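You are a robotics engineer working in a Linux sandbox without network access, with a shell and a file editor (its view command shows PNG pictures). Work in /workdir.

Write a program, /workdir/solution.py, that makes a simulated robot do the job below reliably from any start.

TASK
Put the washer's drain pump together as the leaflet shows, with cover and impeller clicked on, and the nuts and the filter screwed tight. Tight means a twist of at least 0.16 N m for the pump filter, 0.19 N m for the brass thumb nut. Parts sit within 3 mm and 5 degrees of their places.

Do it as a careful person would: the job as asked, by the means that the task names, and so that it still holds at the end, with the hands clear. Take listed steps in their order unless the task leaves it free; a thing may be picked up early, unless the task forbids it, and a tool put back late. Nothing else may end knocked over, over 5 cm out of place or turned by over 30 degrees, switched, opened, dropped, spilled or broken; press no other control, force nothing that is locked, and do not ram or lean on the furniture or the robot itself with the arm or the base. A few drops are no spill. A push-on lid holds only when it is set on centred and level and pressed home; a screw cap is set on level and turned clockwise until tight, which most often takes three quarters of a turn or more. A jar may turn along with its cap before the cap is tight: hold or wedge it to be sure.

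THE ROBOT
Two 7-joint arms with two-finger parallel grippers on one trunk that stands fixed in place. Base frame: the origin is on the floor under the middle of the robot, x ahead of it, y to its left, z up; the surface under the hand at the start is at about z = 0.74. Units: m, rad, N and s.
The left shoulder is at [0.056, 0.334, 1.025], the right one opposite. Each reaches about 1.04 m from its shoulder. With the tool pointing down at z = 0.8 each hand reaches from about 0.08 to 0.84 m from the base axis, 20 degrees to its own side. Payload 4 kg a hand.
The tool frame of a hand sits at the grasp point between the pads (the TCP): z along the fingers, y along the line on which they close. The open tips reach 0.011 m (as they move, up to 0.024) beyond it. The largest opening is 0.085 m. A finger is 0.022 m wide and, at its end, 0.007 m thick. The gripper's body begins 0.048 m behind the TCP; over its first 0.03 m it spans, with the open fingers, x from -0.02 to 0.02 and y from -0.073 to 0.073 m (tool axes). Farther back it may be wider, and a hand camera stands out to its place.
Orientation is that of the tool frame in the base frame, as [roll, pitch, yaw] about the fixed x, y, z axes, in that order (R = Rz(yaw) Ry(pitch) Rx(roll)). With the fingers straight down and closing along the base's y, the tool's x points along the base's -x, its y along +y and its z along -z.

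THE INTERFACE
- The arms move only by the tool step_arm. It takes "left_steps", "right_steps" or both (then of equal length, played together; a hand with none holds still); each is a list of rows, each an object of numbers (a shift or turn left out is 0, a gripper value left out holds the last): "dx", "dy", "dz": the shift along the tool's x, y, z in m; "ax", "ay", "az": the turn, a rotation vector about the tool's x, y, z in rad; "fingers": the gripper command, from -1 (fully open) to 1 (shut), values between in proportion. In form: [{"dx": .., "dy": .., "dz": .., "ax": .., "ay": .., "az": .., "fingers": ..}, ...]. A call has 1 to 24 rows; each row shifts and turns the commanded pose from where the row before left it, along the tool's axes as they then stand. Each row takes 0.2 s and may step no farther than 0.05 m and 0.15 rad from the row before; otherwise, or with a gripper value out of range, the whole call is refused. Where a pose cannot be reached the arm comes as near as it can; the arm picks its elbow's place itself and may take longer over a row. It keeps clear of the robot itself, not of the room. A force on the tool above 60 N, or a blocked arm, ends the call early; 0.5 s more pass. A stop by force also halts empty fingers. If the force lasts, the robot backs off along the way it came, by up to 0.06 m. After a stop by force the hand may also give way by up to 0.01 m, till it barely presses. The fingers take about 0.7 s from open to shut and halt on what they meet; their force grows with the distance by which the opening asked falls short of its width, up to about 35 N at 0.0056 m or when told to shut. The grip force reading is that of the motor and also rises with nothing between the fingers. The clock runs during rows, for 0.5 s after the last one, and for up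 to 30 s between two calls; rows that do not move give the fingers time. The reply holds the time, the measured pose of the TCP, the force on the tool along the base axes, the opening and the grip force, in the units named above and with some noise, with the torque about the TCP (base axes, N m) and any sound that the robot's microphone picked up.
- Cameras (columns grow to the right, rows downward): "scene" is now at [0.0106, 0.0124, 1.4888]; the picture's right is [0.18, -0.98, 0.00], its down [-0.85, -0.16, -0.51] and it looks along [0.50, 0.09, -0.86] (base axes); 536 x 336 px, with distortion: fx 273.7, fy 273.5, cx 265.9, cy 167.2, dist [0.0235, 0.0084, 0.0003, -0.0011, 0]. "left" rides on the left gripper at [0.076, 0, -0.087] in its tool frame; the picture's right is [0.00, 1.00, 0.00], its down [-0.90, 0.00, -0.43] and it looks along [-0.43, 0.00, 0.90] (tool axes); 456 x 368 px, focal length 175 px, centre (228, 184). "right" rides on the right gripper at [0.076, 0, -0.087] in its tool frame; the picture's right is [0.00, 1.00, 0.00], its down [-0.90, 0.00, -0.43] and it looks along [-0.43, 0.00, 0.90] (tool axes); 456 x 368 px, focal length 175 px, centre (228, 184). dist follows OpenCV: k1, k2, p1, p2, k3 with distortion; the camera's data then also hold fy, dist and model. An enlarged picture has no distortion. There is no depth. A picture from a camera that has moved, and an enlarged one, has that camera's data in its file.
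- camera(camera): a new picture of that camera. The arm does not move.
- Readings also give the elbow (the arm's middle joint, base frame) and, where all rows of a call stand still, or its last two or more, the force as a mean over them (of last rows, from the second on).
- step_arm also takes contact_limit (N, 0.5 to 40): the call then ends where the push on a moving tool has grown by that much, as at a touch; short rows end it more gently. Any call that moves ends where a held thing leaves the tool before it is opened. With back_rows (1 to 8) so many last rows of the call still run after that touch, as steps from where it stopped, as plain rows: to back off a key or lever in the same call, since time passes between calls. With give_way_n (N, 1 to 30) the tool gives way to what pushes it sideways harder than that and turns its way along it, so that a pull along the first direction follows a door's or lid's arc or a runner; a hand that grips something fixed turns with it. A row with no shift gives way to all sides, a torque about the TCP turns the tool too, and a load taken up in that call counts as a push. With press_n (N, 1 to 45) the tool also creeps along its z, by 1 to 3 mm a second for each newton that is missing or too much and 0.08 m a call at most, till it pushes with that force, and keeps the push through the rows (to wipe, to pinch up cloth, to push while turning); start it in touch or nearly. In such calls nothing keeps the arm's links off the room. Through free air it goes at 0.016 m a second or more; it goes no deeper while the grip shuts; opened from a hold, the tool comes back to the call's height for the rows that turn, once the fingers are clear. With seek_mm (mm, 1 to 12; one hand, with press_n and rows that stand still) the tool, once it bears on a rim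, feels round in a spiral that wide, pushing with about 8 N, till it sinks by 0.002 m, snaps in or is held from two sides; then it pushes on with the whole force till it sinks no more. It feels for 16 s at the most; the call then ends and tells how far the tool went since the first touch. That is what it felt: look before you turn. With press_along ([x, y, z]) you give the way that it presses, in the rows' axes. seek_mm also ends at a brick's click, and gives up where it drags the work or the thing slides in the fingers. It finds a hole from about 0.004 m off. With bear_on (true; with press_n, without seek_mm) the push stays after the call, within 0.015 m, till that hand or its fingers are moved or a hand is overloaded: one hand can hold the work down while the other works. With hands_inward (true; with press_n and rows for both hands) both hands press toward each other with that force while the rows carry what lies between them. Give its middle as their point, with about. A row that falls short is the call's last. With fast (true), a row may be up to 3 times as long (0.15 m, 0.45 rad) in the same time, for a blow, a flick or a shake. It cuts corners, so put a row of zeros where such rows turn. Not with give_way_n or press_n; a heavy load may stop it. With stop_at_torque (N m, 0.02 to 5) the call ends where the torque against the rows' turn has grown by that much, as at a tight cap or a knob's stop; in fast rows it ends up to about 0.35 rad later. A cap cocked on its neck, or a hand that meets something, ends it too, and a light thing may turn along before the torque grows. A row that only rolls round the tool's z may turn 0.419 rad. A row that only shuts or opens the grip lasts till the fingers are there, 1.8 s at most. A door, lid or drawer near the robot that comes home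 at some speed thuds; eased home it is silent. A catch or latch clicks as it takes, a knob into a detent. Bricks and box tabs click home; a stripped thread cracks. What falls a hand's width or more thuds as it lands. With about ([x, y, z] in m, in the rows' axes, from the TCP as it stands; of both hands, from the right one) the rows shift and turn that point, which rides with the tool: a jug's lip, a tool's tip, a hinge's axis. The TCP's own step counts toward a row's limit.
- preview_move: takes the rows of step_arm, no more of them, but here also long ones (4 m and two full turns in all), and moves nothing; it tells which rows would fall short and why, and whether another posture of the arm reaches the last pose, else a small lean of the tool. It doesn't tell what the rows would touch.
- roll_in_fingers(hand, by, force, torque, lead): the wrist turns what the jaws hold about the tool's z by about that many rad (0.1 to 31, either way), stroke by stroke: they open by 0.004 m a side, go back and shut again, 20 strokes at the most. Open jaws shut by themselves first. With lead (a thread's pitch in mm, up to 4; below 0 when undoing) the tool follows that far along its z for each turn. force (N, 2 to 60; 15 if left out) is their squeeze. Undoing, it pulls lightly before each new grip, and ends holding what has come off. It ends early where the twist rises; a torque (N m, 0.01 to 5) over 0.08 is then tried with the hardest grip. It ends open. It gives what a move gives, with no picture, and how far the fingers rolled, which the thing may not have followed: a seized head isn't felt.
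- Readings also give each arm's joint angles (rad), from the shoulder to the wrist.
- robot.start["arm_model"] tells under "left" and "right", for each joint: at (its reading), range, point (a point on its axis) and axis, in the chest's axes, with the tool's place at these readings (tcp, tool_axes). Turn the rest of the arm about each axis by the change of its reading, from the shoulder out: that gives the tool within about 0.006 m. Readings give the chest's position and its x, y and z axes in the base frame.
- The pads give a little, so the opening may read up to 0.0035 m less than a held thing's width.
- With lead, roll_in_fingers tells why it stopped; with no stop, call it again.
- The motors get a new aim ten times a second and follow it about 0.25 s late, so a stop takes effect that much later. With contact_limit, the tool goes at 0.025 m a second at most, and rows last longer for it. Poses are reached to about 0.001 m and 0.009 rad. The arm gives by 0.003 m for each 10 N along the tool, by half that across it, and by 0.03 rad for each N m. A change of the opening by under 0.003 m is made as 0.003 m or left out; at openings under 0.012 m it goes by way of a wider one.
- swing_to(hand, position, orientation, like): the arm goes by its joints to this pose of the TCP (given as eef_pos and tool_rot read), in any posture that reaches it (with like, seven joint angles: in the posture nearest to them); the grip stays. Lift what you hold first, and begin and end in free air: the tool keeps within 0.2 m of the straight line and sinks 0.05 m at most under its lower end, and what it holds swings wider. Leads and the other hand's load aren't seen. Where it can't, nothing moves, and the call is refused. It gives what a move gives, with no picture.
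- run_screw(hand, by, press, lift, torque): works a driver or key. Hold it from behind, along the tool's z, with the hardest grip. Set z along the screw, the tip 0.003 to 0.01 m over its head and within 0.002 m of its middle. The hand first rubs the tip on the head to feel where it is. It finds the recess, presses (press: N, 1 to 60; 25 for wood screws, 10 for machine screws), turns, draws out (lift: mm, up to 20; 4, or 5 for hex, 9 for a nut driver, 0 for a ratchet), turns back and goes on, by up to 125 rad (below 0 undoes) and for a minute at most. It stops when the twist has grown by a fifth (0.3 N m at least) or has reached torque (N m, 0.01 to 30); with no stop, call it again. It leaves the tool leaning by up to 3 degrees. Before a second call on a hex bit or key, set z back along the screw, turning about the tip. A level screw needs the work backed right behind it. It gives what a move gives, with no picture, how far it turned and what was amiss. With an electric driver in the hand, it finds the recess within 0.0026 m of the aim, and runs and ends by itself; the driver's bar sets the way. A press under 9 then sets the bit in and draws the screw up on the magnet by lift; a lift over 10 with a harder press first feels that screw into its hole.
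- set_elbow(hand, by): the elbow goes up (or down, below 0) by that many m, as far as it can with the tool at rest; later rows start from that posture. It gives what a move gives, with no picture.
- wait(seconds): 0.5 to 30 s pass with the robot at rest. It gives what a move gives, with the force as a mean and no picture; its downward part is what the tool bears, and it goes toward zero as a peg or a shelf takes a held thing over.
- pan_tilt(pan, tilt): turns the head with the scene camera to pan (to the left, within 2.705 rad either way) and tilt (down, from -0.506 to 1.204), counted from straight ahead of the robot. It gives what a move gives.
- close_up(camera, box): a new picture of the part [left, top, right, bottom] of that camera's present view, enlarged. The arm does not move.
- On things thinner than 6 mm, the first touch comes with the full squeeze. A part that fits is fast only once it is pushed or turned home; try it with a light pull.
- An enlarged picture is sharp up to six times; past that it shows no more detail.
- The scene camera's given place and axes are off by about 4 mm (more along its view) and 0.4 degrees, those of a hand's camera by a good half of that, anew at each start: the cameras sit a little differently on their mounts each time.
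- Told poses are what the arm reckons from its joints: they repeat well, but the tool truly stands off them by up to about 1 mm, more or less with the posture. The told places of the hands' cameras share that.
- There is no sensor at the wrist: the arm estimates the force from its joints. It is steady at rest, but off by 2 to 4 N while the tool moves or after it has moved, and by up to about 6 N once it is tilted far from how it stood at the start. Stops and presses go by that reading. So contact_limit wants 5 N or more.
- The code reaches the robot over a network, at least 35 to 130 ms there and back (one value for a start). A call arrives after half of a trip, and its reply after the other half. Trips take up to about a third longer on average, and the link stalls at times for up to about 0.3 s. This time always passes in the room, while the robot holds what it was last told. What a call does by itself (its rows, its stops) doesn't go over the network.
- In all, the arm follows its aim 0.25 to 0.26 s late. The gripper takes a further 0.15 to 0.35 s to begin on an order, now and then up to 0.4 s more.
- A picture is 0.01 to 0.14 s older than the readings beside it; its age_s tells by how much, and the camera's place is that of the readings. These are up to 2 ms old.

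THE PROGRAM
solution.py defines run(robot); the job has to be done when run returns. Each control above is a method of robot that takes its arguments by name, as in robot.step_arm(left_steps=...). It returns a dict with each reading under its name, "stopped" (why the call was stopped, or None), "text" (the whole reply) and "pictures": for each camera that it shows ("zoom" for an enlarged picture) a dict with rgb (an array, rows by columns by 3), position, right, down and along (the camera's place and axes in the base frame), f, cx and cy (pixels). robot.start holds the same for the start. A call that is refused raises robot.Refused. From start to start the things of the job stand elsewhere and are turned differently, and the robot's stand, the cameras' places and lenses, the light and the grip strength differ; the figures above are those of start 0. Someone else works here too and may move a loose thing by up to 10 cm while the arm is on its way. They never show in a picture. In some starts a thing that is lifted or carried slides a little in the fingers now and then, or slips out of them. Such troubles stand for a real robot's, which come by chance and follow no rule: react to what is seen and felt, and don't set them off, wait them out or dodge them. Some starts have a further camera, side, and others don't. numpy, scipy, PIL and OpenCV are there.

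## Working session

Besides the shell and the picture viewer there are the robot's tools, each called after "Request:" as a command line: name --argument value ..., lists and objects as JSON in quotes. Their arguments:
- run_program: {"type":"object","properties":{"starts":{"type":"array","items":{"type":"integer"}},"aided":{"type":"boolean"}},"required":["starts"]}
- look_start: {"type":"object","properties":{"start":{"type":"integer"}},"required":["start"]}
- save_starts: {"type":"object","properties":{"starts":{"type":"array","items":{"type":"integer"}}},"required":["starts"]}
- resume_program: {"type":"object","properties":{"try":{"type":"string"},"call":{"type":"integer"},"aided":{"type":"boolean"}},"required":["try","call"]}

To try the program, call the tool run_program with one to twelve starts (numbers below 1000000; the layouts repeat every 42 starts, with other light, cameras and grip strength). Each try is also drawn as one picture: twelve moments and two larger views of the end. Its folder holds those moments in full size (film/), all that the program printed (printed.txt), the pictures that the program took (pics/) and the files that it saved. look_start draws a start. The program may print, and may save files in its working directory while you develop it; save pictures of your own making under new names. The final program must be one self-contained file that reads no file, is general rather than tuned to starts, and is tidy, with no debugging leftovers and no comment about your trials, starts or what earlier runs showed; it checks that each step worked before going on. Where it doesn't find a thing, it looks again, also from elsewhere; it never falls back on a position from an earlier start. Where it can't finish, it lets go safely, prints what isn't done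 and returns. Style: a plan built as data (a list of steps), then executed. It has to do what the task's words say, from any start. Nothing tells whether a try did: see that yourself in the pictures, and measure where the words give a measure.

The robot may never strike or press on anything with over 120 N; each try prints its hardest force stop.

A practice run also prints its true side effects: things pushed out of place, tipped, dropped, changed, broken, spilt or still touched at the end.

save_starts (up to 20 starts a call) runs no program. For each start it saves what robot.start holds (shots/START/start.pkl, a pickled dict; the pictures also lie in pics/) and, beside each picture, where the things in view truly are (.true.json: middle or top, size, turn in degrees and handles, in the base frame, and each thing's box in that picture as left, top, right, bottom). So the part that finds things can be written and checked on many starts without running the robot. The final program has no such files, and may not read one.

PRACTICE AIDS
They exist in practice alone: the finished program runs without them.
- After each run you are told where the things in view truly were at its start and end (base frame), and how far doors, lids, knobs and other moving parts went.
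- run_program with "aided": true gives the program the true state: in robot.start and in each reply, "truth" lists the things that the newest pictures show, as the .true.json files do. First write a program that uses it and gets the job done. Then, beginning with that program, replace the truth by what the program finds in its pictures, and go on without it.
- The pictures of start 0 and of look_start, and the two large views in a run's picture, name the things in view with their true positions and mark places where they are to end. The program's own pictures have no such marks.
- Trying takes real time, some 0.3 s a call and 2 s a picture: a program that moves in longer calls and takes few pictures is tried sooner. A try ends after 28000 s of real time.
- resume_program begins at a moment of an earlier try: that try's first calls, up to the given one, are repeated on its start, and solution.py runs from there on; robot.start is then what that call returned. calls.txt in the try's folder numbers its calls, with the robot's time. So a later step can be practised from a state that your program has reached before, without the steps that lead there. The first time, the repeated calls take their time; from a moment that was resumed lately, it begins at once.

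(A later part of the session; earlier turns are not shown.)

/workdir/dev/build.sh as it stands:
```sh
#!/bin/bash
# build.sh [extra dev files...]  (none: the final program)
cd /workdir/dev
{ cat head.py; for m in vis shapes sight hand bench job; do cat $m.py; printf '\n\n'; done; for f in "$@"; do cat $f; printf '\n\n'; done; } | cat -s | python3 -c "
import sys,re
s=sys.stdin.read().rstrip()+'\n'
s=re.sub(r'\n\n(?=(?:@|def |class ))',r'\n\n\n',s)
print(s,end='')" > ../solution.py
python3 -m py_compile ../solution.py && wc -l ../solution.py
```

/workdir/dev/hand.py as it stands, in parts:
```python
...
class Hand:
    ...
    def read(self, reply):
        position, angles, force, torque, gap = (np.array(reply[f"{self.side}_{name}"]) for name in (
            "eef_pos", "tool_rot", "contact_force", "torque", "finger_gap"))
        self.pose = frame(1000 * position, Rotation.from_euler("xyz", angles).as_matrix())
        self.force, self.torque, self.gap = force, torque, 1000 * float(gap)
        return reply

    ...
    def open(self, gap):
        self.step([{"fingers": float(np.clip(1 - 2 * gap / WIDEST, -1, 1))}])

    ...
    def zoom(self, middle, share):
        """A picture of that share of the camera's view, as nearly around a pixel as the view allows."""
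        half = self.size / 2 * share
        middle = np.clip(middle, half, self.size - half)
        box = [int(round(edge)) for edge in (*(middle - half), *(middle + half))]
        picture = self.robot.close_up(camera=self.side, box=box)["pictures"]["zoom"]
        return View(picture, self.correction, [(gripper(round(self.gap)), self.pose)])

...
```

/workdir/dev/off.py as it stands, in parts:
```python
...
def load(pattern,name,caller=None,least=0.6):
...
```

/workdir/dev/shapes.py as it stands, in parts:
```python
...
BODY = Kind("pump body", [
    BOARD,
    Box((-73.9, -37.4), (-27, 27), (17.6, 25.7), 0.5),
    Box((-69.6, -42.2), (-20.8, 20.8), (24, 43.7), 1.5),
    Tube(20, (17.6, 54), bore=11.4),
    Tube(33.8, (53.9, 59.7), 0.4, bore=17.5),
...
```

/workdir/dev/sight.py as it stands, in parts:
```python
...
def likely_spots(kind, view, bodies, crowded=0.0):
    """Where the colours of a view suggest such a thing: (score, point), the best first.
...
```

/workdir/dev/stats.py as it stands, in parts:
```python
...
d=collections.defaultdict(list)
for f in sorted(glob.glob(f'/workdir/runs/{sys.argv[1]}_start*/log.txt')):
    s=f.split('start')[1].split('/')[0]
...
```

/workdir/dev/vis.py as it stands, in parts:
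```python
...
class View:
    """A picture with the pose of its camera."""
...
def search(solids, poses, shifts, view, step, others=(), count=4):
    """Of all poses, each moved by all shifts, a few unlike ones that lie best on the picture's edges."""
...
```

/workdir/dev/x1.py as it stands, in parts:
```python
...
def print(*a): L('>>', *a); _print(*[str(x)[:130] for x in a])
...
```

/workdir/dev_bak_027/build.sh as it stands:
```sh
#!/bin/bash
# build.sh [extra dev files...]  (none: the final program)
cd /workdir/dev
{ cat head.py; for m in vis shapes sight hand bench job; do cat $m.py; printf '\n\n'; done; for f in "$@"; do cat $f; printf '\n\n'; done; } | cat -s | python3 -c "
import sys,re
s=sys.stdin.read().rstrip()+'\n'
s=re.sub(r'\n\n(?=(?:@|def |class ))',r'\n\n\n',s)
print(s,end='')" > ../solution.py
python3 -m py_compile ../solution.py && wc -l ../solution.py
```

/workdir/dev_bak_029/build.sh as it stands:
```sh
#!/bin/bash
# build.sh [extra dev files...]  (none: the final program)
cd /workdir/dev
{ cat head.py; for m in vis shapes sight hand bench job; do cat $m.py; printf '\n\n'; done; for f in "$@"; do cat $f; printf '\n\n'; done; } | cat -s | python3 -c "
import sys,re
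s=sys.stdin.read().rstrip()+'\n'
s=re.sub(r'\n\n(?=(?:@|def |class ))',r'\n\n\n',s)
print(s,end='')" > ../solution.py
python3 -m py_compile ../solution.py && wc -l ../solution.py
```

```bash
cd /workdir/dev; sed -n 1,270p job.py
```

```text
PLAY = 14.0     # how much wider than a part the fingers open to take it
ATTEMPTS = 6    # at each step
# How a fallen part may be let go, the best first: its tilt in degrees, and its height over the table.
RIGHTING = [(0, 0), (0, 8), (20, 0), (20, 8), (20, 18), (90, 0), (90, 8), (70, 18)]


def grasps(part, holds):
    """The holds, each with the tool poses that take it from above."""
    level = np.arctan2(part.pose[2, 1], part.pose[2, 0]) if tilt(part.pose) > 0.05 else 0.0
    for hold in holds:
        angles = np.radians(hold.turns) if hold.turns else level + np.radians(range(0, 360, 15))
        for turn in [frame(turn=side * np.pi / 2 * X) for side in (1, -1)] if hold.endwise else map(attitude, angles):
            axial = part.pose @ frame(hold.height * Z) @ turn
            if abs(axial[2, 1]) > 0.4:
                continue
            down = np.arctan2(-axial[2, 0], -axial[2, 2])
            for pitch in {0.0, *(down + np.radians(range(-48, 49, 12) if hold.leans else [])).round(2)}:
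                pose = axial @ frame(turn=pitch * Y)
                yield hold, pose @ frame((0, hold.aside, hold.past - 5 * slant(pose) - tip_reach(hold.width)))


def hover(pose, height):
    """The tool raised as nearly upward as keeps a part midway between the fingers."""
    return frame(height * unit(Z - pose[2, 1] * pose[:3, 1])) @ pose


def ease(bench, hand, part, pose, gap, grip=None):
    """How easy a tool pose is for a hand, the higher the better; None if it won't do."""
    if slant(pose) > 1.25:
        return None
    strain = max(hand.strain(pose), hand.strain(bench.above(pose, part, grip)))
    if strain > 1:
        return None
    room = bench.room(pose, gap, part)
    return None if room < 0.5 else min(room, 8) / 4 - 2 * strain ** 3 - 2 * slant(pose) - 2 * abs(pose[2, 1])


def snags(bench, part, hold, pose):
    """Whether the fingers would meet something, the part itself included, before they hold it."""
    others = [thing for thing in bench.things if thing is not part]
    return (min(bench.room(hover(pose, height), hold.width + PLAY) for height in (0, 12, 24, 36)) < 0.5
            or bench.room(pose, hold.width + 3, *others) < 0)


def choose(bench, part, holds, goals, play, leaning):
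    """The easiest way to bring a part to one of the goals of a grip: the hand, its hold and grip, and its last pose."""
    ways = []
    for hold, pose in grasps(part, holds):
        grip = inv(part.pose) @ pose
        if not leaning and slant(grip) > 0.05 or (leaning or tilt(part.pose) > 0.1) and snags(bench, part, hold, pose):
            continue
        for hand in bench.hands:
            taking = ease(bench, hand, part, pose, hold.width + PLAY, grip)
            for goal in goals(grip) if taking is not None else ():
                placing = ease(bench, hand, part, goal @ grip, hold.width + play, grip)
                if placing is not None:
                    ways.append((taking + placing, hand, hold, grip, goal @ grip))
    for _, hand, hold, grip, last in sorted(ways, key=lambda way: -way[0])[:25]:
        pick = part.pose @ grip
        bench.make_way(hand, pick, last)
        if hand.can_pass(*bench.route(hand, hand.pose, pick), *bench.route(hand, pick, last, part, grip)):
            return hand, hold, grip, last
    return None


def take(bench, hand, part, hold, grip):
    """Look at a part from close by and grip it. Returns the tool's pose in the part's frame."""
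    kind, others = part.kind, bench.bodies(part)
    height = part.points()[:, 2].max() + 12 - carry(part.pose @ grip, tip_reach(hold.width) * Z)[2]
    hand.open(hold.width + PLAY)
    bench.travel(hand, hover(part.pose @ grip, height))
    view = hand.look(np.concatenate([part.points() + shift for shift in (8 * X, -8 * X, 8 * Y, -8 * Y)]))
    starts = search(kind.solids, [part.pose], level_shifts(8, 1.0), view, 1.0, others)
    pose, share = best_fit(starts, lambda pose: fit_level(kind, pose, view, others))
    if share < 0.5 * kind.clarity:
        part.pose = None
        raise Trouble(f"the {kind.name} is not where it was")
    if len(kind.rests) > 1:
        grip = frame(turn=-yaw(inv(part.pose) @ pose) * Z) @ grip
    part.pose = pose
    hand.settle(hover(pose @ grip, height))
    if hand.feel(pose @ grip, 8) > 2:
        raise Trouble(f"the fingers met something beside the {kind.name}")
    hand.settle(pose @ grip)
    hand.open(0)
    if not hand.holds(hold.width):
        raise Trouble(f"the fingers missed the {kind.name}")
    return inv(pose) @ hand.pose


def set_down(bench, hand, part, grip, goal):
    bench.travel(hand, raised(goal, 15) @ grip, part, grip)
    hand.feel(raised(goal, -3) @ grip, 6)
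    part.pose = goal
    hand.open(hand.gap + PLAY)
    hand.go(bench.above(hover(hand.pose, 30)))


@contextmanager
def holding(bench, hand, part, hold, grip):
    """Take a part, and put it back if what is done with it goes wrong."""
    grip = take(bench, hand, part, hold, grip)
    origin = part.pose
    try:
        yield grip
    except Trouble:
        part.pose = None
        if hand.holds(hold.width):
            set_down(bench, hand, part, grip, origin)
        raise


def free_spot(bench, part):
    """A place on the table that is clear of the other things and within good reach."""
    others = np.concatenate([thing.points()[::4, :2] for thing in bench.known(part)])

    def merit(spot):
        free = np.linalg.norm(others - spot, axis=1).min() - part.kind.radius
        return min(free, 50) - 0.1 * np.linalg.norm(np.subtract(spot, (470, 0.5 * bench.body.pose[1, 3])))
    return np.array([*max(((x, y) for x in range(380, 521, 35) for y in range(-180, 301, 30)), key=merit), TABLE])


def relay(bench, part):
    """Put a part down where the hands reach it well, and as nearly upright as they can."""
    spot, lying = free_spot(bench, part), np.degrees(tilt(part.pose))
    for slope, fall in [stage for stage in RIGHTING if stage[0] < lying - 25] + [(None, 0)]:
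        def goals(grip):
            square = frame(turn=np.arctan2(grip[0, 1], grip[1, 1]) * Z)
            leans = [part.pose] if slope is None else [frame(turn=np.radians(side) * Y) @ square for side in {slope, -slope}]
            return [resting(part.kind, frame(turn=angle * Z) @ lean, spot + fall * Z)
                    for angle in np.radians(range(0, 360, 30)) for lean in leans]
        way = choose(bench, part, part.kind.holds, goals, PLAY, True)
        if way:
            break
    else:
        raise Trouble(f"no hand reaches the {part.kind.name}")
    hand, hold, grip, last = way
    with holding(bench, hand, part, hold, grip) as grip:
        set_down(bench, hand, part, grip, last @ inv(grip))
    if slant(hand.pose) > 0.1:
        bench.unwind(hand)
    if lying > 5 and not bench.hunt(part):
        raise Trouble(f"the {part.kind.name} is not where it was put")


def within_grasp(bench, part):
    return any(ease(bench, hand, part, pose, hold.width + PLAY) is not None and not snags(bench, part, hold, pose)
               for hold, pose in grasps(part, part.kind.holds) for hand in bench.hands)


def clear_way(bench, part, step):
    """Move aside the parts that this one would hem in once it is on the pump, or one that hems it in."""
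    loose = bench.known(bench.body, part)
    lying, part.pose = part.pose, bench.body.pose @ frame(step.seat)
    hemmed = [other for other in loose if not within_grasp(bench, other)]
    part.pose = lying
    if not within_grasp(bench, part):
        hemmed += sorted(loose, key=lambda other: np.linalg.norm((other.pose - lying)[:2, 3]))[:1]
    for other in hemmed:
        if within_grasp(bench, other):
            relay(bench, other)


def locate(bench, part, step):
    """Look for the pump and a part, as far as their places aren't known."""
    if part.pose is None or bench.body.pose is None:
        bench.survey()
    if bench.body.pose is None:
        raise Trouble("the pump body is nowhere to be seen")
    if (part.pose is None or part.doubted) and not bench.hunt(part):
        # What is nowhere else may have fallen into its place, which is looked at next.
        part.pose, part.seated = raised(bench.body.pose @ frame(step.seat), step.proud), True


def seat_of(bench, step, pose):
    """The place of a part on the pump, turned as nearly like the pose as the part fits."""
    seat = bench.body.pose @ frame(step.seat)
    turn = yaw(inv(seat) @ pose)
    if step.keyed:
        turn -= wrap(turn, 2 * np.pi / step.kind.folds)
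    return seat @ frame(turn=turn * Z)


def sight_pump(bench, hand):
    """Take the pump's place anew from this view, so that the camera's errors cancel."""
    body, others = bench.body, bench.bodies(bench.body)
    view = hand.look(carry(body.pose, [(x, y, z) for x in (-40, 36) for y in (-78, 78) for z in (45, 80)]))
    pose, share = best_fit([frame(shift) @ body.pose for shift in (0 * X, 2 * X, -2 * X, 2 * Y, -2 * Y)], lambda pose: fit(
        body.kind.solids, pose, [view], pose, [1.5, 1.5, 0.5, 0.002, 0.002, 0.01], others, 1.5))
    if share > 0.4 and in_sight(body.kind, pose, view, others) > 0.15:
        body.pose = pose


def aim(bench, hand, part, step, grip):
    """Look at the pump and the held part. Returns the grip and the seat as they are seen."""
    kind, others = part.kind, bench.bodies(part)
    part.pose = hand.pose @ inv(grip)
    sight_pump(bench, hand)
    view = hand.look(np.concatenate([part.points() + shift for shift in (5 * Z, -5 * Z)]))
    pivot = hand.pose @ frame((tip_reach(hand.gap) - kind.holds[0].past) * Z)
    slides = search(kind.solids, [part.pose], level_shifts(9, 0.7)[:, (0, 2, 1)] @ pivot[:3, :3].T, view, 0.7, others)
    pose, share = best_fit([part.pose, *slides], lambda pose: fit(
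        kind.solids, pose, [view], pivot, [3, 0.7, 2, 0.003, 0.003, 0.03], others, 1.5))
    if share < 0.48 * kind.clarity or not hand.holds(kind.holds[0].width):
        raise Trouble(f"the {kind.name} is not seen in the fingers")
    part.pose = pose
    return inv(pose) @ hand.pose, seat_of(bench, step, pose)


def lower(hand, goal):
    """Push a held part down to a pose, feeling round for the way in where it bears too early."""
    target = goal
    for _ in range(2):
        if hand.feel(raised(target, -2), 8, 3) < 4.5:
            return True
        hand.press(12, seek_mm=3)
        *aside, height = (hand.pose - goal)[:3, 3]
        if np.linalg.norm(aside) > 6 or height < -4:
            return False
        if height < 3.5:
            return True
        target = frame((*aside, 0)) @ goal
    return False


def insert(bench, hand, part, step, grip, seat):
    """Carry a held part over its seat and push it in."""
    bench.travel(hand, raised(seat, step.entry + 6) @ grip, part, grip)
    for _ in range(3):
        for _ in range(3):
            grip, seat = aim(bench, hand, part, step, grip)
            hand.settle(raised(seat, step.entry + 4) @ grip)
            if np.linalg.norm((seat - part.pose)[:2, 3]) < 2:
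                break
        if lower(hand, raised(seat, step.proud + step.fall) @ grip):
            part.pose = raised(seat, step.proud)
            return
        hand.lift((raised(seat, step.entry + 6) @ grip - hand.pose)[2, 3])
    raise Trouble(f"the {part.kind.name} does not go in")


def place(bench, part, step):
    """Bring a part to its seat and let go of it. Returns the hand that did it."""
    folds = step.kind.folds if step.keyed else 24

    def goals(grip):
        return [raised(bench.body.pose, step.proud + step.fall) @ frame(step.seat, 2 * np.pi * index / folds * Z)
                for index in range(folds)]
    clear_way(bench, part, step)
    for _ in range(5):
        way = choose(bench, part, part.kind.holds[:1], goals, 8, part.kind is FILTER)
        if way:
            break
        relay(bench, part)
    else:
        raise Trouble(f"no hand brings the {part.kind.name} to the pump")
    hand, hold, grip, last = way
    for each in bench.hands:
        each.snapped = False
    with holding(bench, hand, part, hold, grip) as grip:
        insert(bench, hand, part, step, grip, seat_of(bench, step, last @ inv(grip)))
    hand.open(hold.width + 8)
    part.seated = True
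    hand.lift(30)
    return hand


def inspect(bench, hand, part, step):
    """Look for a part on the pump. Returns how far above its seat it is, or None if it is not seen."""
    kind, others, seat = part.kind, bench.bodies(part), seat_of(bench, step, part.pose)
```

```bash
cd /workdir/dev; sed -n 270,530p job.py
```

```text
    kind, others, seat = part.kind, bench.bodies(part), seat_of(bench, step, part.pose)
    expected = raised(seat, (part.pose - seat)[2, 3])
    view = hand.look(np.concatenate([part.points(expected) + shift for shift in (8 * Z, -3 * Z)]))
    angles = turns(kind.folds, 0.99 * np.pi if step.keyed else 0.1)
    shifts = np.concatenate([level_shifts(2.2, 0.7) + height * Z for height in np.arange(-8, 12 + step.fall, 0.7)])
    starts = search(kind.solids, [expected @ turn for turn in angles], shifts, view, 0.7, others)
    pose, share = best_fit([expected, *starts], lambda pose: fit(
        kind.solids, pose, [view], pose, [0.5, 0.5, 5, 0.01, 0.01, 0.1], others, 1.5))
    if share < 0.4 * kind.clarity:
        return None
    part.pose = pose
    return (pose - seat)[2, 3]


def visit(bench, part, gap):
    """Bring the hand that finds it easiest over a part on the pump, pointing down."""
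    spot = (*part.pose[:2, 3], part.points()[:, 2].max() + tip_reach(gap) + 2)
    ways = []
    for hand in bench.hands:
        for pose in (frame(spot) @ attitude(heading) for heading in np.radians(range(0, 360, 30))):
            merit = ease(bench, hand, part, pose, gap)
            if merit is not None:
                ways.append((merit - np.linalg.norm(hand.pose[:3, 3] - spot) / 300, hand, pose))
    if not ways:
        raise Trouble(f"no hand gets over the {part.kind.name}")
    _, hand, pose = max(ways, key=lambda way: way[0])
    hand.open(gap)
    bench.travel(hand, raised(pose, 25))
    sight_pump(bench, hand)
    return hand


def confirm(bench, part, step, hand=None):
    """See that a part rests on its seat, with a second look from elsewhere if the first leaves doubt."""
    for _ in range(2):
        height = inspect(bench, hand or visit(bench, part, 60), part, step)
        turn = yaw(inv(seat_of(bench, step, part.pose)) @ part.pose)
        if height is not None and -step.blur < height < step.proud + step.blur + step.fall / 2 and abs(turn) < 0.2:
            return
        hand = None
    part.seated = False
    if height is None:
        part.pose = None
    raise Trouble(f"the {part.kind.name} is not seen to sit right")


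def click(bench, part, step):
    """Press on the top of a part with the shut fingers until it snaps home."""
    hand = visit(bench, part, 0)
    seat = seat_of(bench, step, part.pose)
    top = frame((*seat[:2, 3], part.points(seat)[:, 2].max() + tip_reach(0)), hand.aim[:3, :3])
    hand.settle(raised(top, 12))
    hand.feel(raised(top, -6), 6, 3)
    for force in (28, 38, 45, 45):
        if any(each.snapped for each in bench.hands):
            break
        hand.press(force)
    hand.lift(30)
    if not any(each.snapped for each in bench.hands):
        raise Trouble(f"the {part.kind.name} did not click")


def bed(bench, part, step):
    """Nudge a ring toward the middle, from changing sides, until it lies flat."""
    for turn in np.radians([-45, 45, 0, 90]):
        if np.linalg.norm((part.pose - seat_of(bench, step, part.pose))[:3, 3]) < 1.5:
            return
        hand = visit(bench, part, 72)
        outward = hand.angles(hand.pose)[2]
        beside = (frame(carry(seat_of(bench, step, part.pose), (tip_reach(55) + 2) * Z))
                  @ attitude(np.arctan2(outward[1], outward[0]) + turn))
        hand.settle(raised(beside, 35))
        hand.feel(beside, 6)
        hand.open(55)
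        hand.open(72)
        hand.lift(30)
        confirm(bench, part, step, hand)
    if (part.pose - seat_of(bench, step, part.pose))[2, 3] > 2.5:
        part.seated = False
        raise Trouble(f"the {part.kind.name} does not lie flat")


def stroke(hand, thread, angle, guarded):
    """Grip, turn clockwise and let go. Returns the twist that the fingers were left with, and whether it ended early."""
    hand.open(0)
    if not hand.holds(thread.width):
        raise Trouble("the fingers missed what they were to turn")
    count = max(3, int(angle / thread.rate))
    row = {"az": angle / count, "dz": thread.pitch * angle / count / (2000 * np.pi)}
    stopped = hand.step([row] * count, **({"stop_at_torque": 0.3} if guarded else {}))["stopped"]
    loaded = hand.torque[2]
    hand.open(thread.width + 9)
    return loaded - hand.torque[2], bool(stopped)


def is_tight(thread, twists):
    """One clearly high reading tells, or two that lie above the noise."""
    last, before = twists[-1], max(twists[:-1], default=0)
    return last > thread.tight + 0.15 or min(last, before) > thread.tight + 0.06


def screw(bench, part, step):
    """Run a part down in long strokes and tighten it in short ones."""
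    thread, seat = step.thread, bench.body.pose @ frame(step.seat)

    def astride(heading, height):
        return frame(seat[:3, 3] + (height + thread.hold + tip_reach(thread.width)) * Z) @ attitude(heading)
    height, arcs = (part.pose - seat)[2, 3], []
    for hand in bench.hands:
        for middle in yaw(seat) + np.radians(thread.headings):
            eases = [ease(bench, hand, part, astride(middle + share * thread.sweep, height), thread.clear)
                     for share in (-0.5, 0, 0.5)]
            if None not in eases:
                arcs.append((min(eases), hand, hand.angles(astride(middle, height))[0]))
    if not arcs:
        raise Trouble(f"no hand can turn the {part.kind.name}")
    _, hand, middle = max(arcs, key=lambda arc: arc[0])
    first, last = middle + thread.sweep / 2, middle - thread.sweep / 2
    hand.open(thread.clear)
    bench.travel(hand, astride(middle, height + 30))
    sight_pump(bench, hand)
    seat = bench.body.pose @ frame(step.seat)
    inspect(bench, hand, part, step)
    height = np.clip((part.pose - seat)[2, 3], 0, step.proud)
    heading = first - (first - yaw(part.pose)) % thread.period
    hand.go(astride(heading, height + 30))
    if hand.feel(astride(heading, height), 8) > 3:
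        raise Trouble(f"the fingers met something beside the {part.kind.name}")
    # A stop by torque springs back and slackens the thread, so only the short strokes, which have none, count.
    gentle, twists, turned = 0, [], 0.0
    while not (twists and is_tight(thread, twists)):
        if turned > 2 * np.pi * (step.proud / thread.pitch + 2.5):
            raise Trouble(f"the {part.kind.name} does not get tight")
        if heading - last < (0.2 if gentle else 0.7):
            heading = first - (first - heading) % thread.period
            hand.open(thread.clear)
        hand.settle(astride(heading, height))
        twist, stopped = stroke(hand, thread, 0.1 if gentle else min(heading - last, 24 * thread.rate), not gentle)
        twists = twists + [twist] if gentle else []
        gentle = 6 if stopped or twist > 0.15 else max(0, gentle - 1)
        angle = heading - hand.angles(hand.pose)[0]
        heading, turned = heading - angle, turned + max(angle, 0.2)
        height = max(0.0, height - thread.pitch * angle / (2 * np.pi))
    hand.open(thread.clear)
    hand.lift(30)
    part.pose = seat_of(bench, step, hand.pose)
    height = inspect(bench, hand, part, step)
    if height is None or height > 3.5:
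        raise Trouble(f"the {part.kind.name} is not seen to be screwed home")


@dataclass(frozen=True)
class Thread:
    pitch: float
    tight: float        # the twist that it needs
    rate: float         # the turn of a row
    width: float        # of what the fingers hold
    hold: float         # the height of the finger tips over the part's underside
    clear: float        # the opening for the way back
    period: float       # after which turn the part offers the same hold
    headings: tuple     # that the middle of the strokes may have, against the pump
    sweep: float        # that the hand has room for


@dataclass(frozen=True)
class Step:
    kind: Kind
    seat: tuple         # in the frame of the pump body
    entry: float        # how far above its seat the part begins to engage
    proud: float = 0.0  # how far above its seat it rests until it is fastened
    fall: float = 0.0   # how far it slides down by itself once it is let go
    blur: float = 4.5   # how far off its height may look
    keyed: bool = False
    fasten: object = None
    thread: Thread = None


NUT_THREAD = Thread(1.0, 0.19, 0.13, 24.6, 4.0, 34, 1e-3, (90, -90), np.radians(92))
FILTER_THREAD = Thread(3.8, 0.16, 0.1, 12, 56, 66, np.pi, range(-60, 61, 10), np.radians(230))

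PLAN = [
    Step(COVER, (COIL_X, 0, 26), 18, 1, keyed=True, fasten=click),
    Step(ROTOR, (0, 0, 27.7), 36),
    Step(GUIDE, (0, 0, 54), 29, blur=9),
    Step(IMPELLER, (0, 0, 71), 12, 1, fasten=click),
    Step(RING, (0, 0, 60), 28, fall=25, fasten=bed),
    Step(HOUSING, (0, 0, 69), 21, keyed=True),
    Step(NUT, (0, STUD_Y, 75), 15, 5.5, fasten=screw, thread=NUT_THREAD),
    Step(NUT, (0, -STUD_Y, 75), 15, 5.5, fasten=screw, thread=NUT_THREAD),
    Step(FILTER, (0, 0, 95), 46, 8.5, fasten=screw, thread=FILTER_THREAD),
]


def let_go(bench, hand):
    """Open a hand a little and take it straight up, clear of everything."""
    if hand.gap < WIDEST - 5:
        hand.open(hand.gap + 12)
    hand.follow([bench.above(hand.pose)], 45)


def recover(bench):
    """Get clear, and forget where the things on the table were."""
    for hand in sorted(bench.hands, key=lambda hand: hand.pose[2, 3]):
        let_go(bench, hand)
        bench.unwind(hand)
    for thing in bench.known():
        if not thing.seated and thing.points()[:, 2].min() < TABLE + 10:
            thing.pose = None


def attempt(bench, part, step):
    """Do what is left of a step."""
    if not part.seated:
        locate(bench, part, step)
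    if part.seated:
        confirm(bench, part, step)
    else:
        hand = place(bench, part, step)
        confirm(bench, part, step, hand)
        if slant(hand.pose) > 0.1:
            bench.unwind(hand)
    if step.fasten:
        step.fasten(bench, part, step)
    bench.absorb(part, seat_of(bench, step, part.pose))


def carry_out(bench, part, step):
    """Do one step of the plan, taking it up anew where it goes wrong."""
    for _ in range(ATTEMPTS):
        try:
            return attempt(bench, part, step)
        except Trouble as trouble:
            print(f"Once more, as {trouble}.")
            for thing in bench.things:
                thing.doubted |= thing.kind is part.kind
            recover(bench)
    raise Trouble(f"the {part.kind.name} could not be fitted")


def run(robot):
    bench = Bench(robot, [step.kind for step in PLAN])
    try:
        for hand in bench.hands:
            hand.swing(bench.station(hand, *READY))
        for step, part in zip(PLAN, bench.things[1:]):
            carry_out(bench, part, step)
        print("The pump is put together.")
    except Trouble as trouble:
        print(f"Stopped, as {trouble}. Not done: {', '.join(part.kind.name for part in bench.things[1:])}.")
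    for hand in bench.hands:
        try:
            let_go(bench, hand)
            bench.park(hand)
        except Trouble as trouble:
            print(f"Not parked, as {trouble}.")
```

```bash
cd /workdir/dev; cat debug.py x1.py off.py offb.py; cat /tmp/t5.py; cat /tmp/t1.py
```

```text
# ---------------------------------------------------------------- dev only
import pickle, time, base64, sys
np.set_printoptions(precision=1, suppress=True, linewidth=200)
_N = {'calls': 0, 'pic': 0, 't': 0.0}
def _extra(r):
    keys = ('t:', 'left_', 'right_', 'chest', 'head pan')
    return ' | '.join(l for l in r['text'].split('\n') if l and not l.startswith(keys) and 'joints allow' not in l).replace('; the commanded pose now lies on the row\'s line, as far along as the tool got','').replace('the force on the tool changed by as much as was asked','TOUCH').replace('; the commanded pose is now the measured one','')
class _Robot:
    def __init__(s, robot): s._r = robot; s.start = robot.start; s.Refused = robot.Refused
    def __getattr__(s, name):
        def call(**k):
            _N['calls'] += 1
            o = {a: b for a, b in k.items() if not a.endswith('_steps') and a not in ('press_along', 'like', 'position', 'orientation', 'hand')}
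            try: r = getattr(s._r, name)(**k)
            except s.Refused as e:
                L(f"#{_N['calls']} {name} REFUSED {e}"); raise
            side = k.get('hand') or ('left' if 'left_steps' in k else 'right' if 'right_steps' in k else None)
            if r.get('t') is not None: _N['t'] = r['t']
            if r.get('truth'): _N['truth'] = r['truth']
            if side and name != 'preview_move':
                rows = k.get(side + '_steps', [])
                p = np.array(r[side + '_eef_pos']) * 1000 - (0, 0, 740)
                R = Rotation.from_euler('xyz', r[side + '_tool_rot']).as_matrix()
                L(f"#{_N['calls']} t{r['t']:.0f} {name[:5]} {side[0]} n{len(rows)} {o or ''} p{p} h{np.degrees(np.arctan2(R[1,0],R[0,0])):.0f} f{np.array(r[side+'_contact_force'])} tz{r[side+'_torque'][2]:.3f} g{r[side+'_finger_gap']*1000:.1f}/{r[side+'_gripper_force']:.0f} j{np.array(r[side+'_joint angles'])[[2,4,5,6]]} {_extra(r)[:260]}")
            elif name == 'preview_move' and 'every row' not in r['text']: L(f"#{_N['calls']} preview {r['text'][:200]}")
            return r
        return call
_LOG = []
def L(*a):
    if not _LOG: _LOG.append(open('log.txt', 'w'))
    _LOG[0].write(' '.join(map(str, a)) + '\n'); _LOG[0].flush()
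def P(*a): L('>>', *a); print(*a)
_fit, _best, _FITS = fit, best_fit, {}
def _name(S): return next((k.name.split()[-1] for k in (COVER, ROTOR, GUIDE, IMPELLER, RING, HOUSING, NUT, FILTER) if k.solids is S), 'body' if len(S) > 12 else 'other')
def fit(solids, pose, views, pivot, slack, others=(), reach=2.0):
    now, share = _fit(solids, pose, views, pivot, slack, others, reach)
    _FITS[id(now)] = (now, solids, views[0], others)
    if solids is PADS: L(f"   pads {share:.2f} {(now - pose)[:3, 3]}")
    return now, share
def best_fit(starts, fitter):
    t0 = time.process_time(); got = []
    now, share = _best(starts, lambda p: got.append(fitter(p)) or got[-1])
    _, solids, v, others = _FITS[id(now)]; _FITS.clear()
    name = _name(solids); _N['pic'] += 1; caller = sys._getframe(1).f_code.co_name
    L(f"   fit{_N['pic']} {name} share {share:.2f} at {now[:3,3]-(0,0,740)} rot {np.degrees(rotvec(now))} moved {(now - starts[0])[:3,3]} {caller} {[int(100 * g[1]) for g in got]} {time.process_time() - t0:.1f}s")
    im = cv2.resize(v.rgb.astype(np.uint8), None, fx=1.5, fy=1.5, interpolation=cv2.INTER_CUBIC)
    pts, _, w = seen_edges(solids, now, v, others, max(0.8, 5 / v.scale_at(now[:3, 3])))
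    for (a, b), k in zip((v.project(pts) + 0.5) * 1.5 - 0.5, w):
        cv2.circle(im, (int(round(a)), int(round(b))), 1, (255, 0, 255) if k == 1 else (0, 120, 255), -1)
    cv2.imwrite(f"fit{_N['pic']:03d}_{name}.jpg", im[..., ::-1])
    tool = v.covers[0][1] if v.covers else None
    pickle.dump(dict(name=name, start=starts[0], pose=now, share=share, png=cv2.imencode('.png', v.rgb.astype(np.uint8))[1], cam=v.pose, f=v.f, centre=v.centre, tool=tool,
                     gap=2 * v.covers[0][0][1].low[1] if v.covers else 85, others=[(_name(S), p) for S, p in others], absorbed=list(_ABS), caller=caller), open(f"fit{_N['pic']:03d}.pkl", 'wb'))
    return now, share
_ABS = []; _absorb = Bench.absorb
def _absorbing(bench, part, seat):
    _ABS.append(inv(bench.body.pose) @ seat); _absorb(bench, part, seat); dump(bench, f'done{len(_ABS) - 1}')
Bench.absorb = _absorbing
def dump(bench, tag):
    d = dict(things=[(t.pose, t.seated) for t in bench.things], absorbed=list(_ABS),
             hands=[{k: v for k, v in vars(h).items() if k != 'robot'} for h in bench.hands])
    open(f"state_{tag}.txt", 'w').write(base64.b64encode(pickle.dumps(d)).decode())
    L(f"STATE {tag} after call {_N['calls']}")
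def restore(robot, text):
    d = pickle.loads(base64.b64decode(text))
    bench = Bench.__new__(Bench); bench.overviews = []
    bench.body = Thing(BODY, d['things'][0][0], True); bench.things = [bench.body] + [Thing(s.kind) for s in PLAN]
    for seat in d['absorbed']: _ABS.append(seat); _absorb(bench, bench.things[1], bench.body.pose @ seat)
    for t, (p, s) in zip(bench.things, d['things']): t.pose, t.seated = p, s
    bench.hands = []
    for h in d['hands']:
        H = Hand.__new__(Hand); vars(H).update(h); H.robot = robot; bench.hands.append(H)
    return bench

def truth_of(name, near):
    c = [t for t in _N.get('truth', []) if t['name'] == name]
    return min(c, key=lambda t: np.linalg.norm(1000 * np.array(t['centre']) - near)) if c else None
_MID = {'coil cover': 11, 'magnet rotor': 27.5, 'shaft guide': 8, 'impeller': 8.3, 'seal ring': 4.3, 'pump housing': 36, 'brass thumb nut': 7, 'pump filter': 35}
def versus(part, pose, axes):
    mid = carry(pose, _MID[part.kind.name] * Z); t = truth_of(part.kind.name, mid)
    if t is None: return 'no truth'
    return f"{(1000 * np.array(t['centre']) - mid) @ axes[:3, :3]} tilt {t['tilt']} vs {np.degrees(np.arccos(np.clip(pose[2, 2], -1, 1))):.0f}"
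_aim = aim
def aim(bench, hand, part, step, grip):
    before = hand.pose @ inv(grip)
    try: return _aim(bench, hand, part, step, grip)
    finally: L('   aim', part.kind.name, 'true-prior', versus(part, before, hand.pose), 'true-fit', versus(part, part.pose, hand.pose))

_fallen = recognise_fallen
def recognise_fallen(kind, spots, views, bodies):
    t0 = time.process_time(); pose, share = _fallen(kind, spots, views, bodies); _FITS.clear(); _N['pic'] += 1; name = kind.name.split()[-1]
    t = truth_of(kind.name, spots[0])
    L(f"   fallen{_N['pic']} {name} share {share:.2f} spot {spots[0][:2]} x{len(spots)} at {pose[:3,3]-(0,0,740)} tilt {np.degrees(tilt(pose)):.0f} true-fit {versus(Thing(kind), pose, np.eye(4))} {time.process_time() - t0:.0f}s")
    ims = []
    for v in views:
        im = cv2.resize(v.rgb.astype(np.uint8), None, fx=1.5, fy=1.5, interpolation=cv2.INTER_CUBIC)
        pts, _, w = seen_edges(kind.solids, pose, v, bodies, max(0.8, 5 / v.scale_at(pose[:3, 3])))
        for (a, b), k in zip((v.project(pts) + 0.5) * 1.5 - 0.5, w): cv2.circle(im, (int(round(a)), int(round(b))), 1, (255, 0, 255) if k == 1 else (0, 120, 255), -1)
        ims.append(im)
    cv2.imwrite(f"fallen{_N['pic']:03d}_{name}.jpg", ims[0][..., ::-1]); cv2.imwrite(f"fallen{_N['pic']:03d}b_{name}.jpg", ims[1][..., ::-1])
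    pickle.dump(dict(name=name, pose=pose, share=share, spots=spots, truth=t, others=[(_name(S), p) for S, p in bodies], absorbed=list(_ABS),
        views=[dict(png=cv2.imencode('.png', v.rgb.astype(np.uint8))[1], cam=v.pose, f=v.f, centre=v.centre, tool=v.covers[0][1]) for v in views]), open(f"fallen{_N['pic']:03d}.pkl", 'wb'))
    return pose, share
_choose = choose
def choose(bench, part, holds, goals, play, leaning):
    t0 = time.process_time(); way = _choose(bench, part, holds, goals, play, leaning)
    L(f"   choose {part.kind.name} tilt {np.degrees(tilt(part.pose)):.0f}", way and f"{way[0].side} {way[1].width} slant {np.degrees(slant(part.pose @ way[2])):.0f} -> {np.degrees(slant(way[3])):.0f} goal tilt {np.degrees(tilt(way[3] @ inv(way[2]))):.0f}", f"{time.process_time() - t0:.0f}s")
    return way
_print = print
def print(*a): L('>>', *a); _print(*[str(x)[:130] for x in a])
_lower = lower
def lower(hand, goal):
    ok = _lower(hand, goal); L('   lower', ok, (hand.pose - goal)[:3, 3]); return ok
_inspect = inspect
def inspect(bench, hand, part, step):
    z = _inspect(bench, hand, part, step); L('   inspect', part.kind.name, z if z is None else round(z, 1), (part.pose - seat_of(bench, step, part.pose))[:2, 3]); return z
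_tight = is_tight
def is_tight(thread, twists):
    ok = _tight(thread, twists)
    if ok: L('   tight', np.round(100 * np.array(twists)))
    return ok
_run = run
def run(robot):
    robot = _Robot(robot)
    if 'STATE' not in globals(): return _run(robot)
    bench = restore(robot, STATE)
    for step, part in zip(PLAN[len(_ABS):], bench.things[1:]): carry_out(bench, part, step)
    for hand in bench.hands: bench.park(hand)
import sys,pickle,json,glob,time
sys.path.insert(0,'/workdir/dev')
from meas import *
np.set_printoptions(precision=2,suppress=True,linewidth=170)
exec(open('/workdir/dev/shapes.py').read())
STARTS=[0,1,2,3,5,8,9,11,12,14,16,19]
def survey(s): return pickle.load(open(f'/workdir/runs/008_start{s}/survey.pkl','rb'))
def truths(s):
    d={}
    for f in sorted(glob.glob(f'/workdir/shots/{s}/pics/*.true.json')):
        for t in json.load(open(f))['things']: d[(t['name'].split()[-1],tuple(t['centre']))]=t
    return [(k[0],t) for k,t in d.items()]
def toolpose(r,side): return frame(np.array(r[side+'_eef_pos'])*1000,Rotation.from_euler('xyz',r[side+'_tool_rot']).as_matrix())
exec(open('/workdir/dev/sight.py').read())
KINDS=dict(body=BODY,housing=HOUSING,filter=FILTER,cover=COVER,ring=RING,impeller=IMPELLER,guide=GUIDE,nut=NUT,rotor=ROTOR)
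def calib(d,side):
    v=View(d['pic']); tool=toolpose(d['r'],side)
    g=np.arange(-7,7.1,0.7); sh=np.array([(a,b,c) for a in g for b in g for c in np.arange(-9,9.1,1.5)])@v.pose[:3,:3].T
    p=search(PADS,[tool],sh,v,0.8)
    p,share=fit(PADS,p,[v],v.pose,[3,3,4,.001,.001,.004],reach=1.0)
    return inv(v.told)@tool@inv(p)@v.told
def views(s):
    S=survey(s); out=[]
    for side in('left','right'):
        C=calib(S[side,0,2],side)
        for k in (1,0):
            for j in (0,1):
                d=S[side,k,j]; out.append(View(d['pic'],C,[(gripper(85),toolpose(d['r'],side))]))
    return out
def load(pattern,name,caller=None,least=0.6):
    out=[]
    for f in sorted(glob.glob(pattern)):
        d=pickle.load(open(f,'rb'))
        if d['name']!=name or d['share']<least or (caller and caller not in d['caller']): continue
        c=d['cam']; pic=dict(position=c[:3,3]/1000,right=c[:3,0],down=c[:3,1],along=c[:3,2],f=d['f'],cx=d['centre'][0]+.5,cy=d['centre'][1]+.5,rgb=cv2.imdecode(d['png'],1))
        v=View(pic,covers=[(gripper(round(d['gap'])),d['tool'])]); v.known=[(KINDS[n].solids,p) for n,p in d['others']]; v.others=v.known+list(v.covers); v.d=d; v.file=f
        out.append(v)
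    return out
import os, sys, time
os.chdir('/tmp'); exec(open('/workdir/solution.py').read())
def L(*a): print(*a)
Hand.can_pass = lambda s, *a: True
Bench.make_way = lambda s, *a: None
def state(run, tag):
    _ABS.clear(); return restore(None, open(f'/workdir/runs/{run}/state_{tag}.txt').read())
def ways(bench, part):
    return [(hand.side[0], hold.width, hold.height, round(np.degrees(slant(pose)))) for hold, pose in grasps(part, part.kind.holds) for hand in bench.hands
            if ease(bench, hand, part, pose, hold.width + PLAY) is not None and not snags(bench, part, hold, pose)]
exec(open('/workdir/dev/offb.py').read())
import json, glob, re
from PIL import Image
def view(f):
    j = json.load(open(f)); j = j.get('camera', j) if isinstance(j.get('camera'), dict) else j
    j['rgb'] = np.array(Image.open(f[:-4] + 'png').convert('RGB')); return View(j)
for run in sorted(glob.glob('/workdir/runs/029_start*') + glob.glob('/workdir/runs/030_start*')):
    fs = sorted(glob.glob(run + '/pics/*zoom.json'))[:14]; best = []
    for f in fs:
        v = view(f)
        if abs(v.f - 175 / 0.57) > 25: continue
        s = likely_spots(BODY, v, [])
        if s: best.append((s[0][0], s[0][1], v))
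    if not best: print(run[-11:], 'none'); continue
    sc, p, v = max(best, key=lambda b: b[0])
    rel, bare = tints(v); px = v.project(np.array([(p[0] + 20, p[1] + d, 758) for d in (-60, -50, 50, 60)] + [(p[0] - 45, p[1] + d, 758) for d in (-60, -50, 50, 60)]))
    print(run[-11:], f'{sc:.2f}', p[:2], np.median(v.sample(rel, px[None])[0], 0).round(2).tolist())
import sys; sys.path.insert(0,'/workdir/dev')
from off import *
from multiprocessing import Pool
def one(f):
    d=pickle.load(open(f,'rb')); kind=KINDS[d['name']]; vs=[]
    for w in d['views']:
        c=w['cam']; pic=dict(position=c[:3,3]/1000,right=c[:3,0],down=c[:3,1],along=c[:3,2],f=w['f'],cx=w['centre'][0]+.5,cy=w['centre'][1]+.5,rgb=cv2.imdecode(w['png'],1))
        vs.append(View(pic,covers=[(gripper(85),w['tool'])]))
    bodies=[(KINDS[n].solids,p) for n,p in d['others']]
    pose,share=recognise_fallen(kind,d['spots'],vs,bodies); s=settled(kind,pose)
    return f"{f[-32:]} share {share:.2f} (was {d['share']:.2f}) tilt {np.degrees(tilt(pose)):.0f} -> {np.degrees(tilt(s)):.0f} (was {np.degrees(tilt(d['pose'])):.0f}) foot {footing(kind,pose)[2]-740:.1f}"
fs=[f for f in sorted(glob.glob('/workdir/runs/028_start*/fallen*.pkl')) if pickle.load(open(f,'rb'))['name'] in sys.argv[1:]]
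with Pool(4) as p:
    for l in p.imap(one,fs): print(l)
```

```bash
cd /workdir/dev; ./build.sh debug.py; nproc; timeout 500 python3 /tmp/t5.py 2>&1 | tail -30
```

```text
1594 ../solution.py
2
029_start10 0.26 [642.  24.] [-0.3799999952316284, 0.20000000298023224, -0.18000000715255737]
029_start11 0.30 [630.  24.] [-0.5600000023841858, 0.1599999964237213, -0.09000000357627869]
029_start12 0.35 [632. 166.] [-0.41999998688697815, 0.12999999523162842, 0.0]
029_start13 0.30 [584.  72.] [-0.2800000011920929, 0.1899999976158142, -0.10999999940395355]
029_start14 0.29 [634. 124.] [-0.4699999988079071, 0.15000000596046448, -0.029999999329447746]
029_start15 0.29 [584.  74.] [-0.25, 0.1899999976158142, -0.10999999940395355]
029_start16 0.34 [584. 172.] [-0.3100000023841858, 0.23999999463558197, -0.14000000059604645]
/029_start6 0.26 [582. -26.] [-0.6800000071525574, 0.1599999964237213, -0.10999999940395355]
/029_start8 0.35 [582.  72.] [-0.30000001192092896, 0.23999999463558197, -0.10999999940395355]
/029_start9 0.29 [586.  26.] [-0.3100000023841858, 0.20000000298023224, -0.12999999523162842]
/030_start0 0.26 [586.  24.] [-0.30000001192092896, 0.17000000178813934, -0.10999999940395355]
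/030_start1 0.29 [584.  76.] [-0.27000001072883606, 0.20000000298023224, -0.10000000149011612]
030_start10 0.26 [642.  24.] [-0.3700000047683716, 0.20999999344348907, -0.18000000715255737]
030_start12 0.35 [632. 166.] [-0.4000000059604645, 0.14000000059604645, -0.0]
030_start17 0.19 [688.  22.] [-0.5899999737739563, 0.11999999731779099, -0.10000000149011612]
030_start18 0.33 [586. 120.] [-0.25, 0.23000000417232513, -0.12999999523162842]
030_start19 0.23 [588. -26.] [-0.44999998807907104, 0.17000000178813934, -0.11999999731779099]
/030_start2 0.27 [632.  20.] [-0.6000000238418579, 0.15000000596046448, -0.09000000357627869]
/030_start4 0.28 [584.  72.] [-0.1899999976158142, 0.1899999976158142, -0.10999999940395355]
/030_start7 0.31 [636. -80.] [-0.5299999713897705, 0.1599999964237213, -0.11999999731779099]
```

```bash
cd /workdir/dev; cat > /tmp/t6.py <<'E'
exec(open('/workdir/dev/offb.py').read())
import json, glob, re
from PIL import Image
def view(f):
    j = json.load(open(f)); j = j.get('camera', j) if isinstance(j.get('camera'), dict) else j
    j['rgb'] = np.array(Image.open(f[:-4] + 'png').convert('RGB')); return View(j)
kinds = [BODY, replace(BODY, tint=(-0.4, 0.2, -0.12)), replace(BODY, tint=(-0.4, 0.19, -0.11), spread=(0.6, 0.1, 0.1)), replace(BODY, tint=(-0.4, 0.19, -0.11), spread=(0.6, 0.1, 0.1), patch=(30, 72, 18))]
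for run in sorted(glob.glob('/workdir/runs/029_start*') + glob.glob('/workdir/runs/030_start*')):
    fs = sorted(glob.glob(run + '/pics/*zoom.json'))[:14]
    vs = [v for v in map(view, fs) if abs(v.f - 175 / 0.57) < 25][:4]
    m = re.search(r'body share \S+ at \[ *(\S+) +(\S+)', ''.join(l for l in open(run + '/log.txt') if 'body share' in l and float(l.split()[3]) > 0.65))
    true = np.array(m.groups(), float) if m else np.array([650, 22.])
    out = []
    for k in kinds:
        s = sorted([x for v in vs for x in likely_spots(k, v, [])], key=lambda x: -x[0])
        good = [(a, p) for a, p in s if np.linalg.norm(p[:2] - true) < 52]; bad = [a for a, p in s if np.linalg.norm(p[:2] - true) >= 52]
        out.append(f"{good[0][0] if good else 0:.2f} {(good[0][1][:2]-true).round().astype(int) if good else ''} /{max(bad, default=0):.2f}")
    print(run[-11:], len(vs), true, ' | '.join(out))
E
timeout 550 python3 /tmp/t6.py 2>&1 | tail -30
```

```text
029_start10 4 [650.1  20.1] 0.26 [-8  4] /0.00 | 0.22 [-12   4] /0.00 | 0.22 [-12   4] /0.00 | 0.21 [-22   2] /0.00
029_start11 4 [651.1  19.6] 0.30 [-21   4] /0.00 | 0.23 [-25   0] /0.00 | 0.23 [-25   4] /0.00 | 0.22 [-29   2] /0.00
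029_start12 4 [650.9 169. ] 0.35 [-19  -3] /0.00 | 0.27 [-23  -3] /0.00 | 0.27 [-23  -3] /0.00 | 0.28 [-27  -9] /0.00
029_start13 4 [600.8  70.8] 0.30 [-17   1] /0.00 | 0.29 [-21  -1] /0.11 | 0.29 [-21  -1] /0.11 | 0.27 [-23   1] /0.15
029_start14 4 [649.9 119.6] 0.29 [-16   4] /0.00 | 0.26 [-20   2] /0.00 | 0.26 [-20   2] /0.00 | 0.26 [-26  -2] /0.00
029_start15 3 [600.5  71.6] 0.29 [-16   2] /0.00 | 0.26 [-18   2] /0.00 | 0.27 [-18   2] /0.00 | 0.25 [-22  -4] /0.00
029_start16 3 [599.5 170.6] 0.34 [-16   1] /0.00 | 0.32 [-20  -1] /0.00 | 0.32 [-20  -1] /0.00 | 0.33 [-22  -5] /0.00
/029_start6 4 [600.5 -29.4] 0.26 [-18   3] /0.00 | 0.22 [-22   1] /0.00 | 0.23 [-22   1] /0.00 | 0.22 [-20  13] /0.00
/029_start8 4 [599.4  70. ] 0.35 [-17   2] /0.12 | 0.28 [-19   2] /0.11 | 0.28 [-19   2] /0.10 | 0.26 [-23   0] /0.14
/029_start9 4 [600.6  22.9] 0.29 [-15   3] /0.00 | 0.26 [-17   3] /0.00 | 0.27 [-17   3] /0.00 | 0.25 [-21   1] /0.00
/030_start0 4 [601.1  20. ] 0.26 [-15   4] /0.00 | 0.25 [-19   2] /0.00 | 0.26 [-19   2] /0.00 | 0.24 [-19  10] /0.00
/030_start1 4 [601.2  70.6] 0.29 [-17   5] /0.09 | 0.27 [-19   3] /0.12 | 0.28 [-19   3] /0.12 | 0.27 [-23   5] /0.17
030_start10 4 [649.8  20.2] 0.26 [-8  4] /0.00 | 0.22 [-12   4] /0.00 | 0.22 [-12   4] /0.00 | 0.21 [-22   2] /0.00
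030_start12 4 [650.8 169.1] 0.35 [-19  -3] /0.00 | 0.27 [-23  -3] /0.00 | 0.28 [-23  -3] /0.00 | 0.28 [-27  -9] /0.00
030_start17 4 [650.  22.] 0.19 [38  0] /0.00 | 0.17 [32  0] /0.00 | 0.18 [32  0] /0.00 | 0.17 [26 -2] /0.00
030_start18 4 [600.6 120.4] 0.33 [-15   0] /0.19 | 0.30 [-19  -2] /0.21 | 0.31 [-17  -2] /0.21 | 0.30 [-21  -4] /0.17
030_start19 4 [600.5 -29.7] 0.23 [-12   4] /0.00 | 0.21 [-22   0] /0.00 | 0.21 [-22   0] /0.00 | 0.21 [-16  18] /0.00
/030_start2 4 [649.6  19.8] 0.27 [-18   0] /0.00 | 0.23 [-22   0] /0.00 | 0.24 [-22   0] /0.00 | 0.22 [-22  14] /0.00
/030_start4 2 [601.3  71.4] 0.28 [-17   1] /0.00 | 0.27 [-19   1] /0.00 | 0.28 [-19   1] /0.00 | 0.26 [-23   1] /0.00
/030_start7 4 [651.1 -79.9] 0.31 [-15   0] /0.00 | 0.24 [-19  -4] /0.00 | 0.25 [-19  -4] /0.00 | 0.24 [-23   8] /0.00
```

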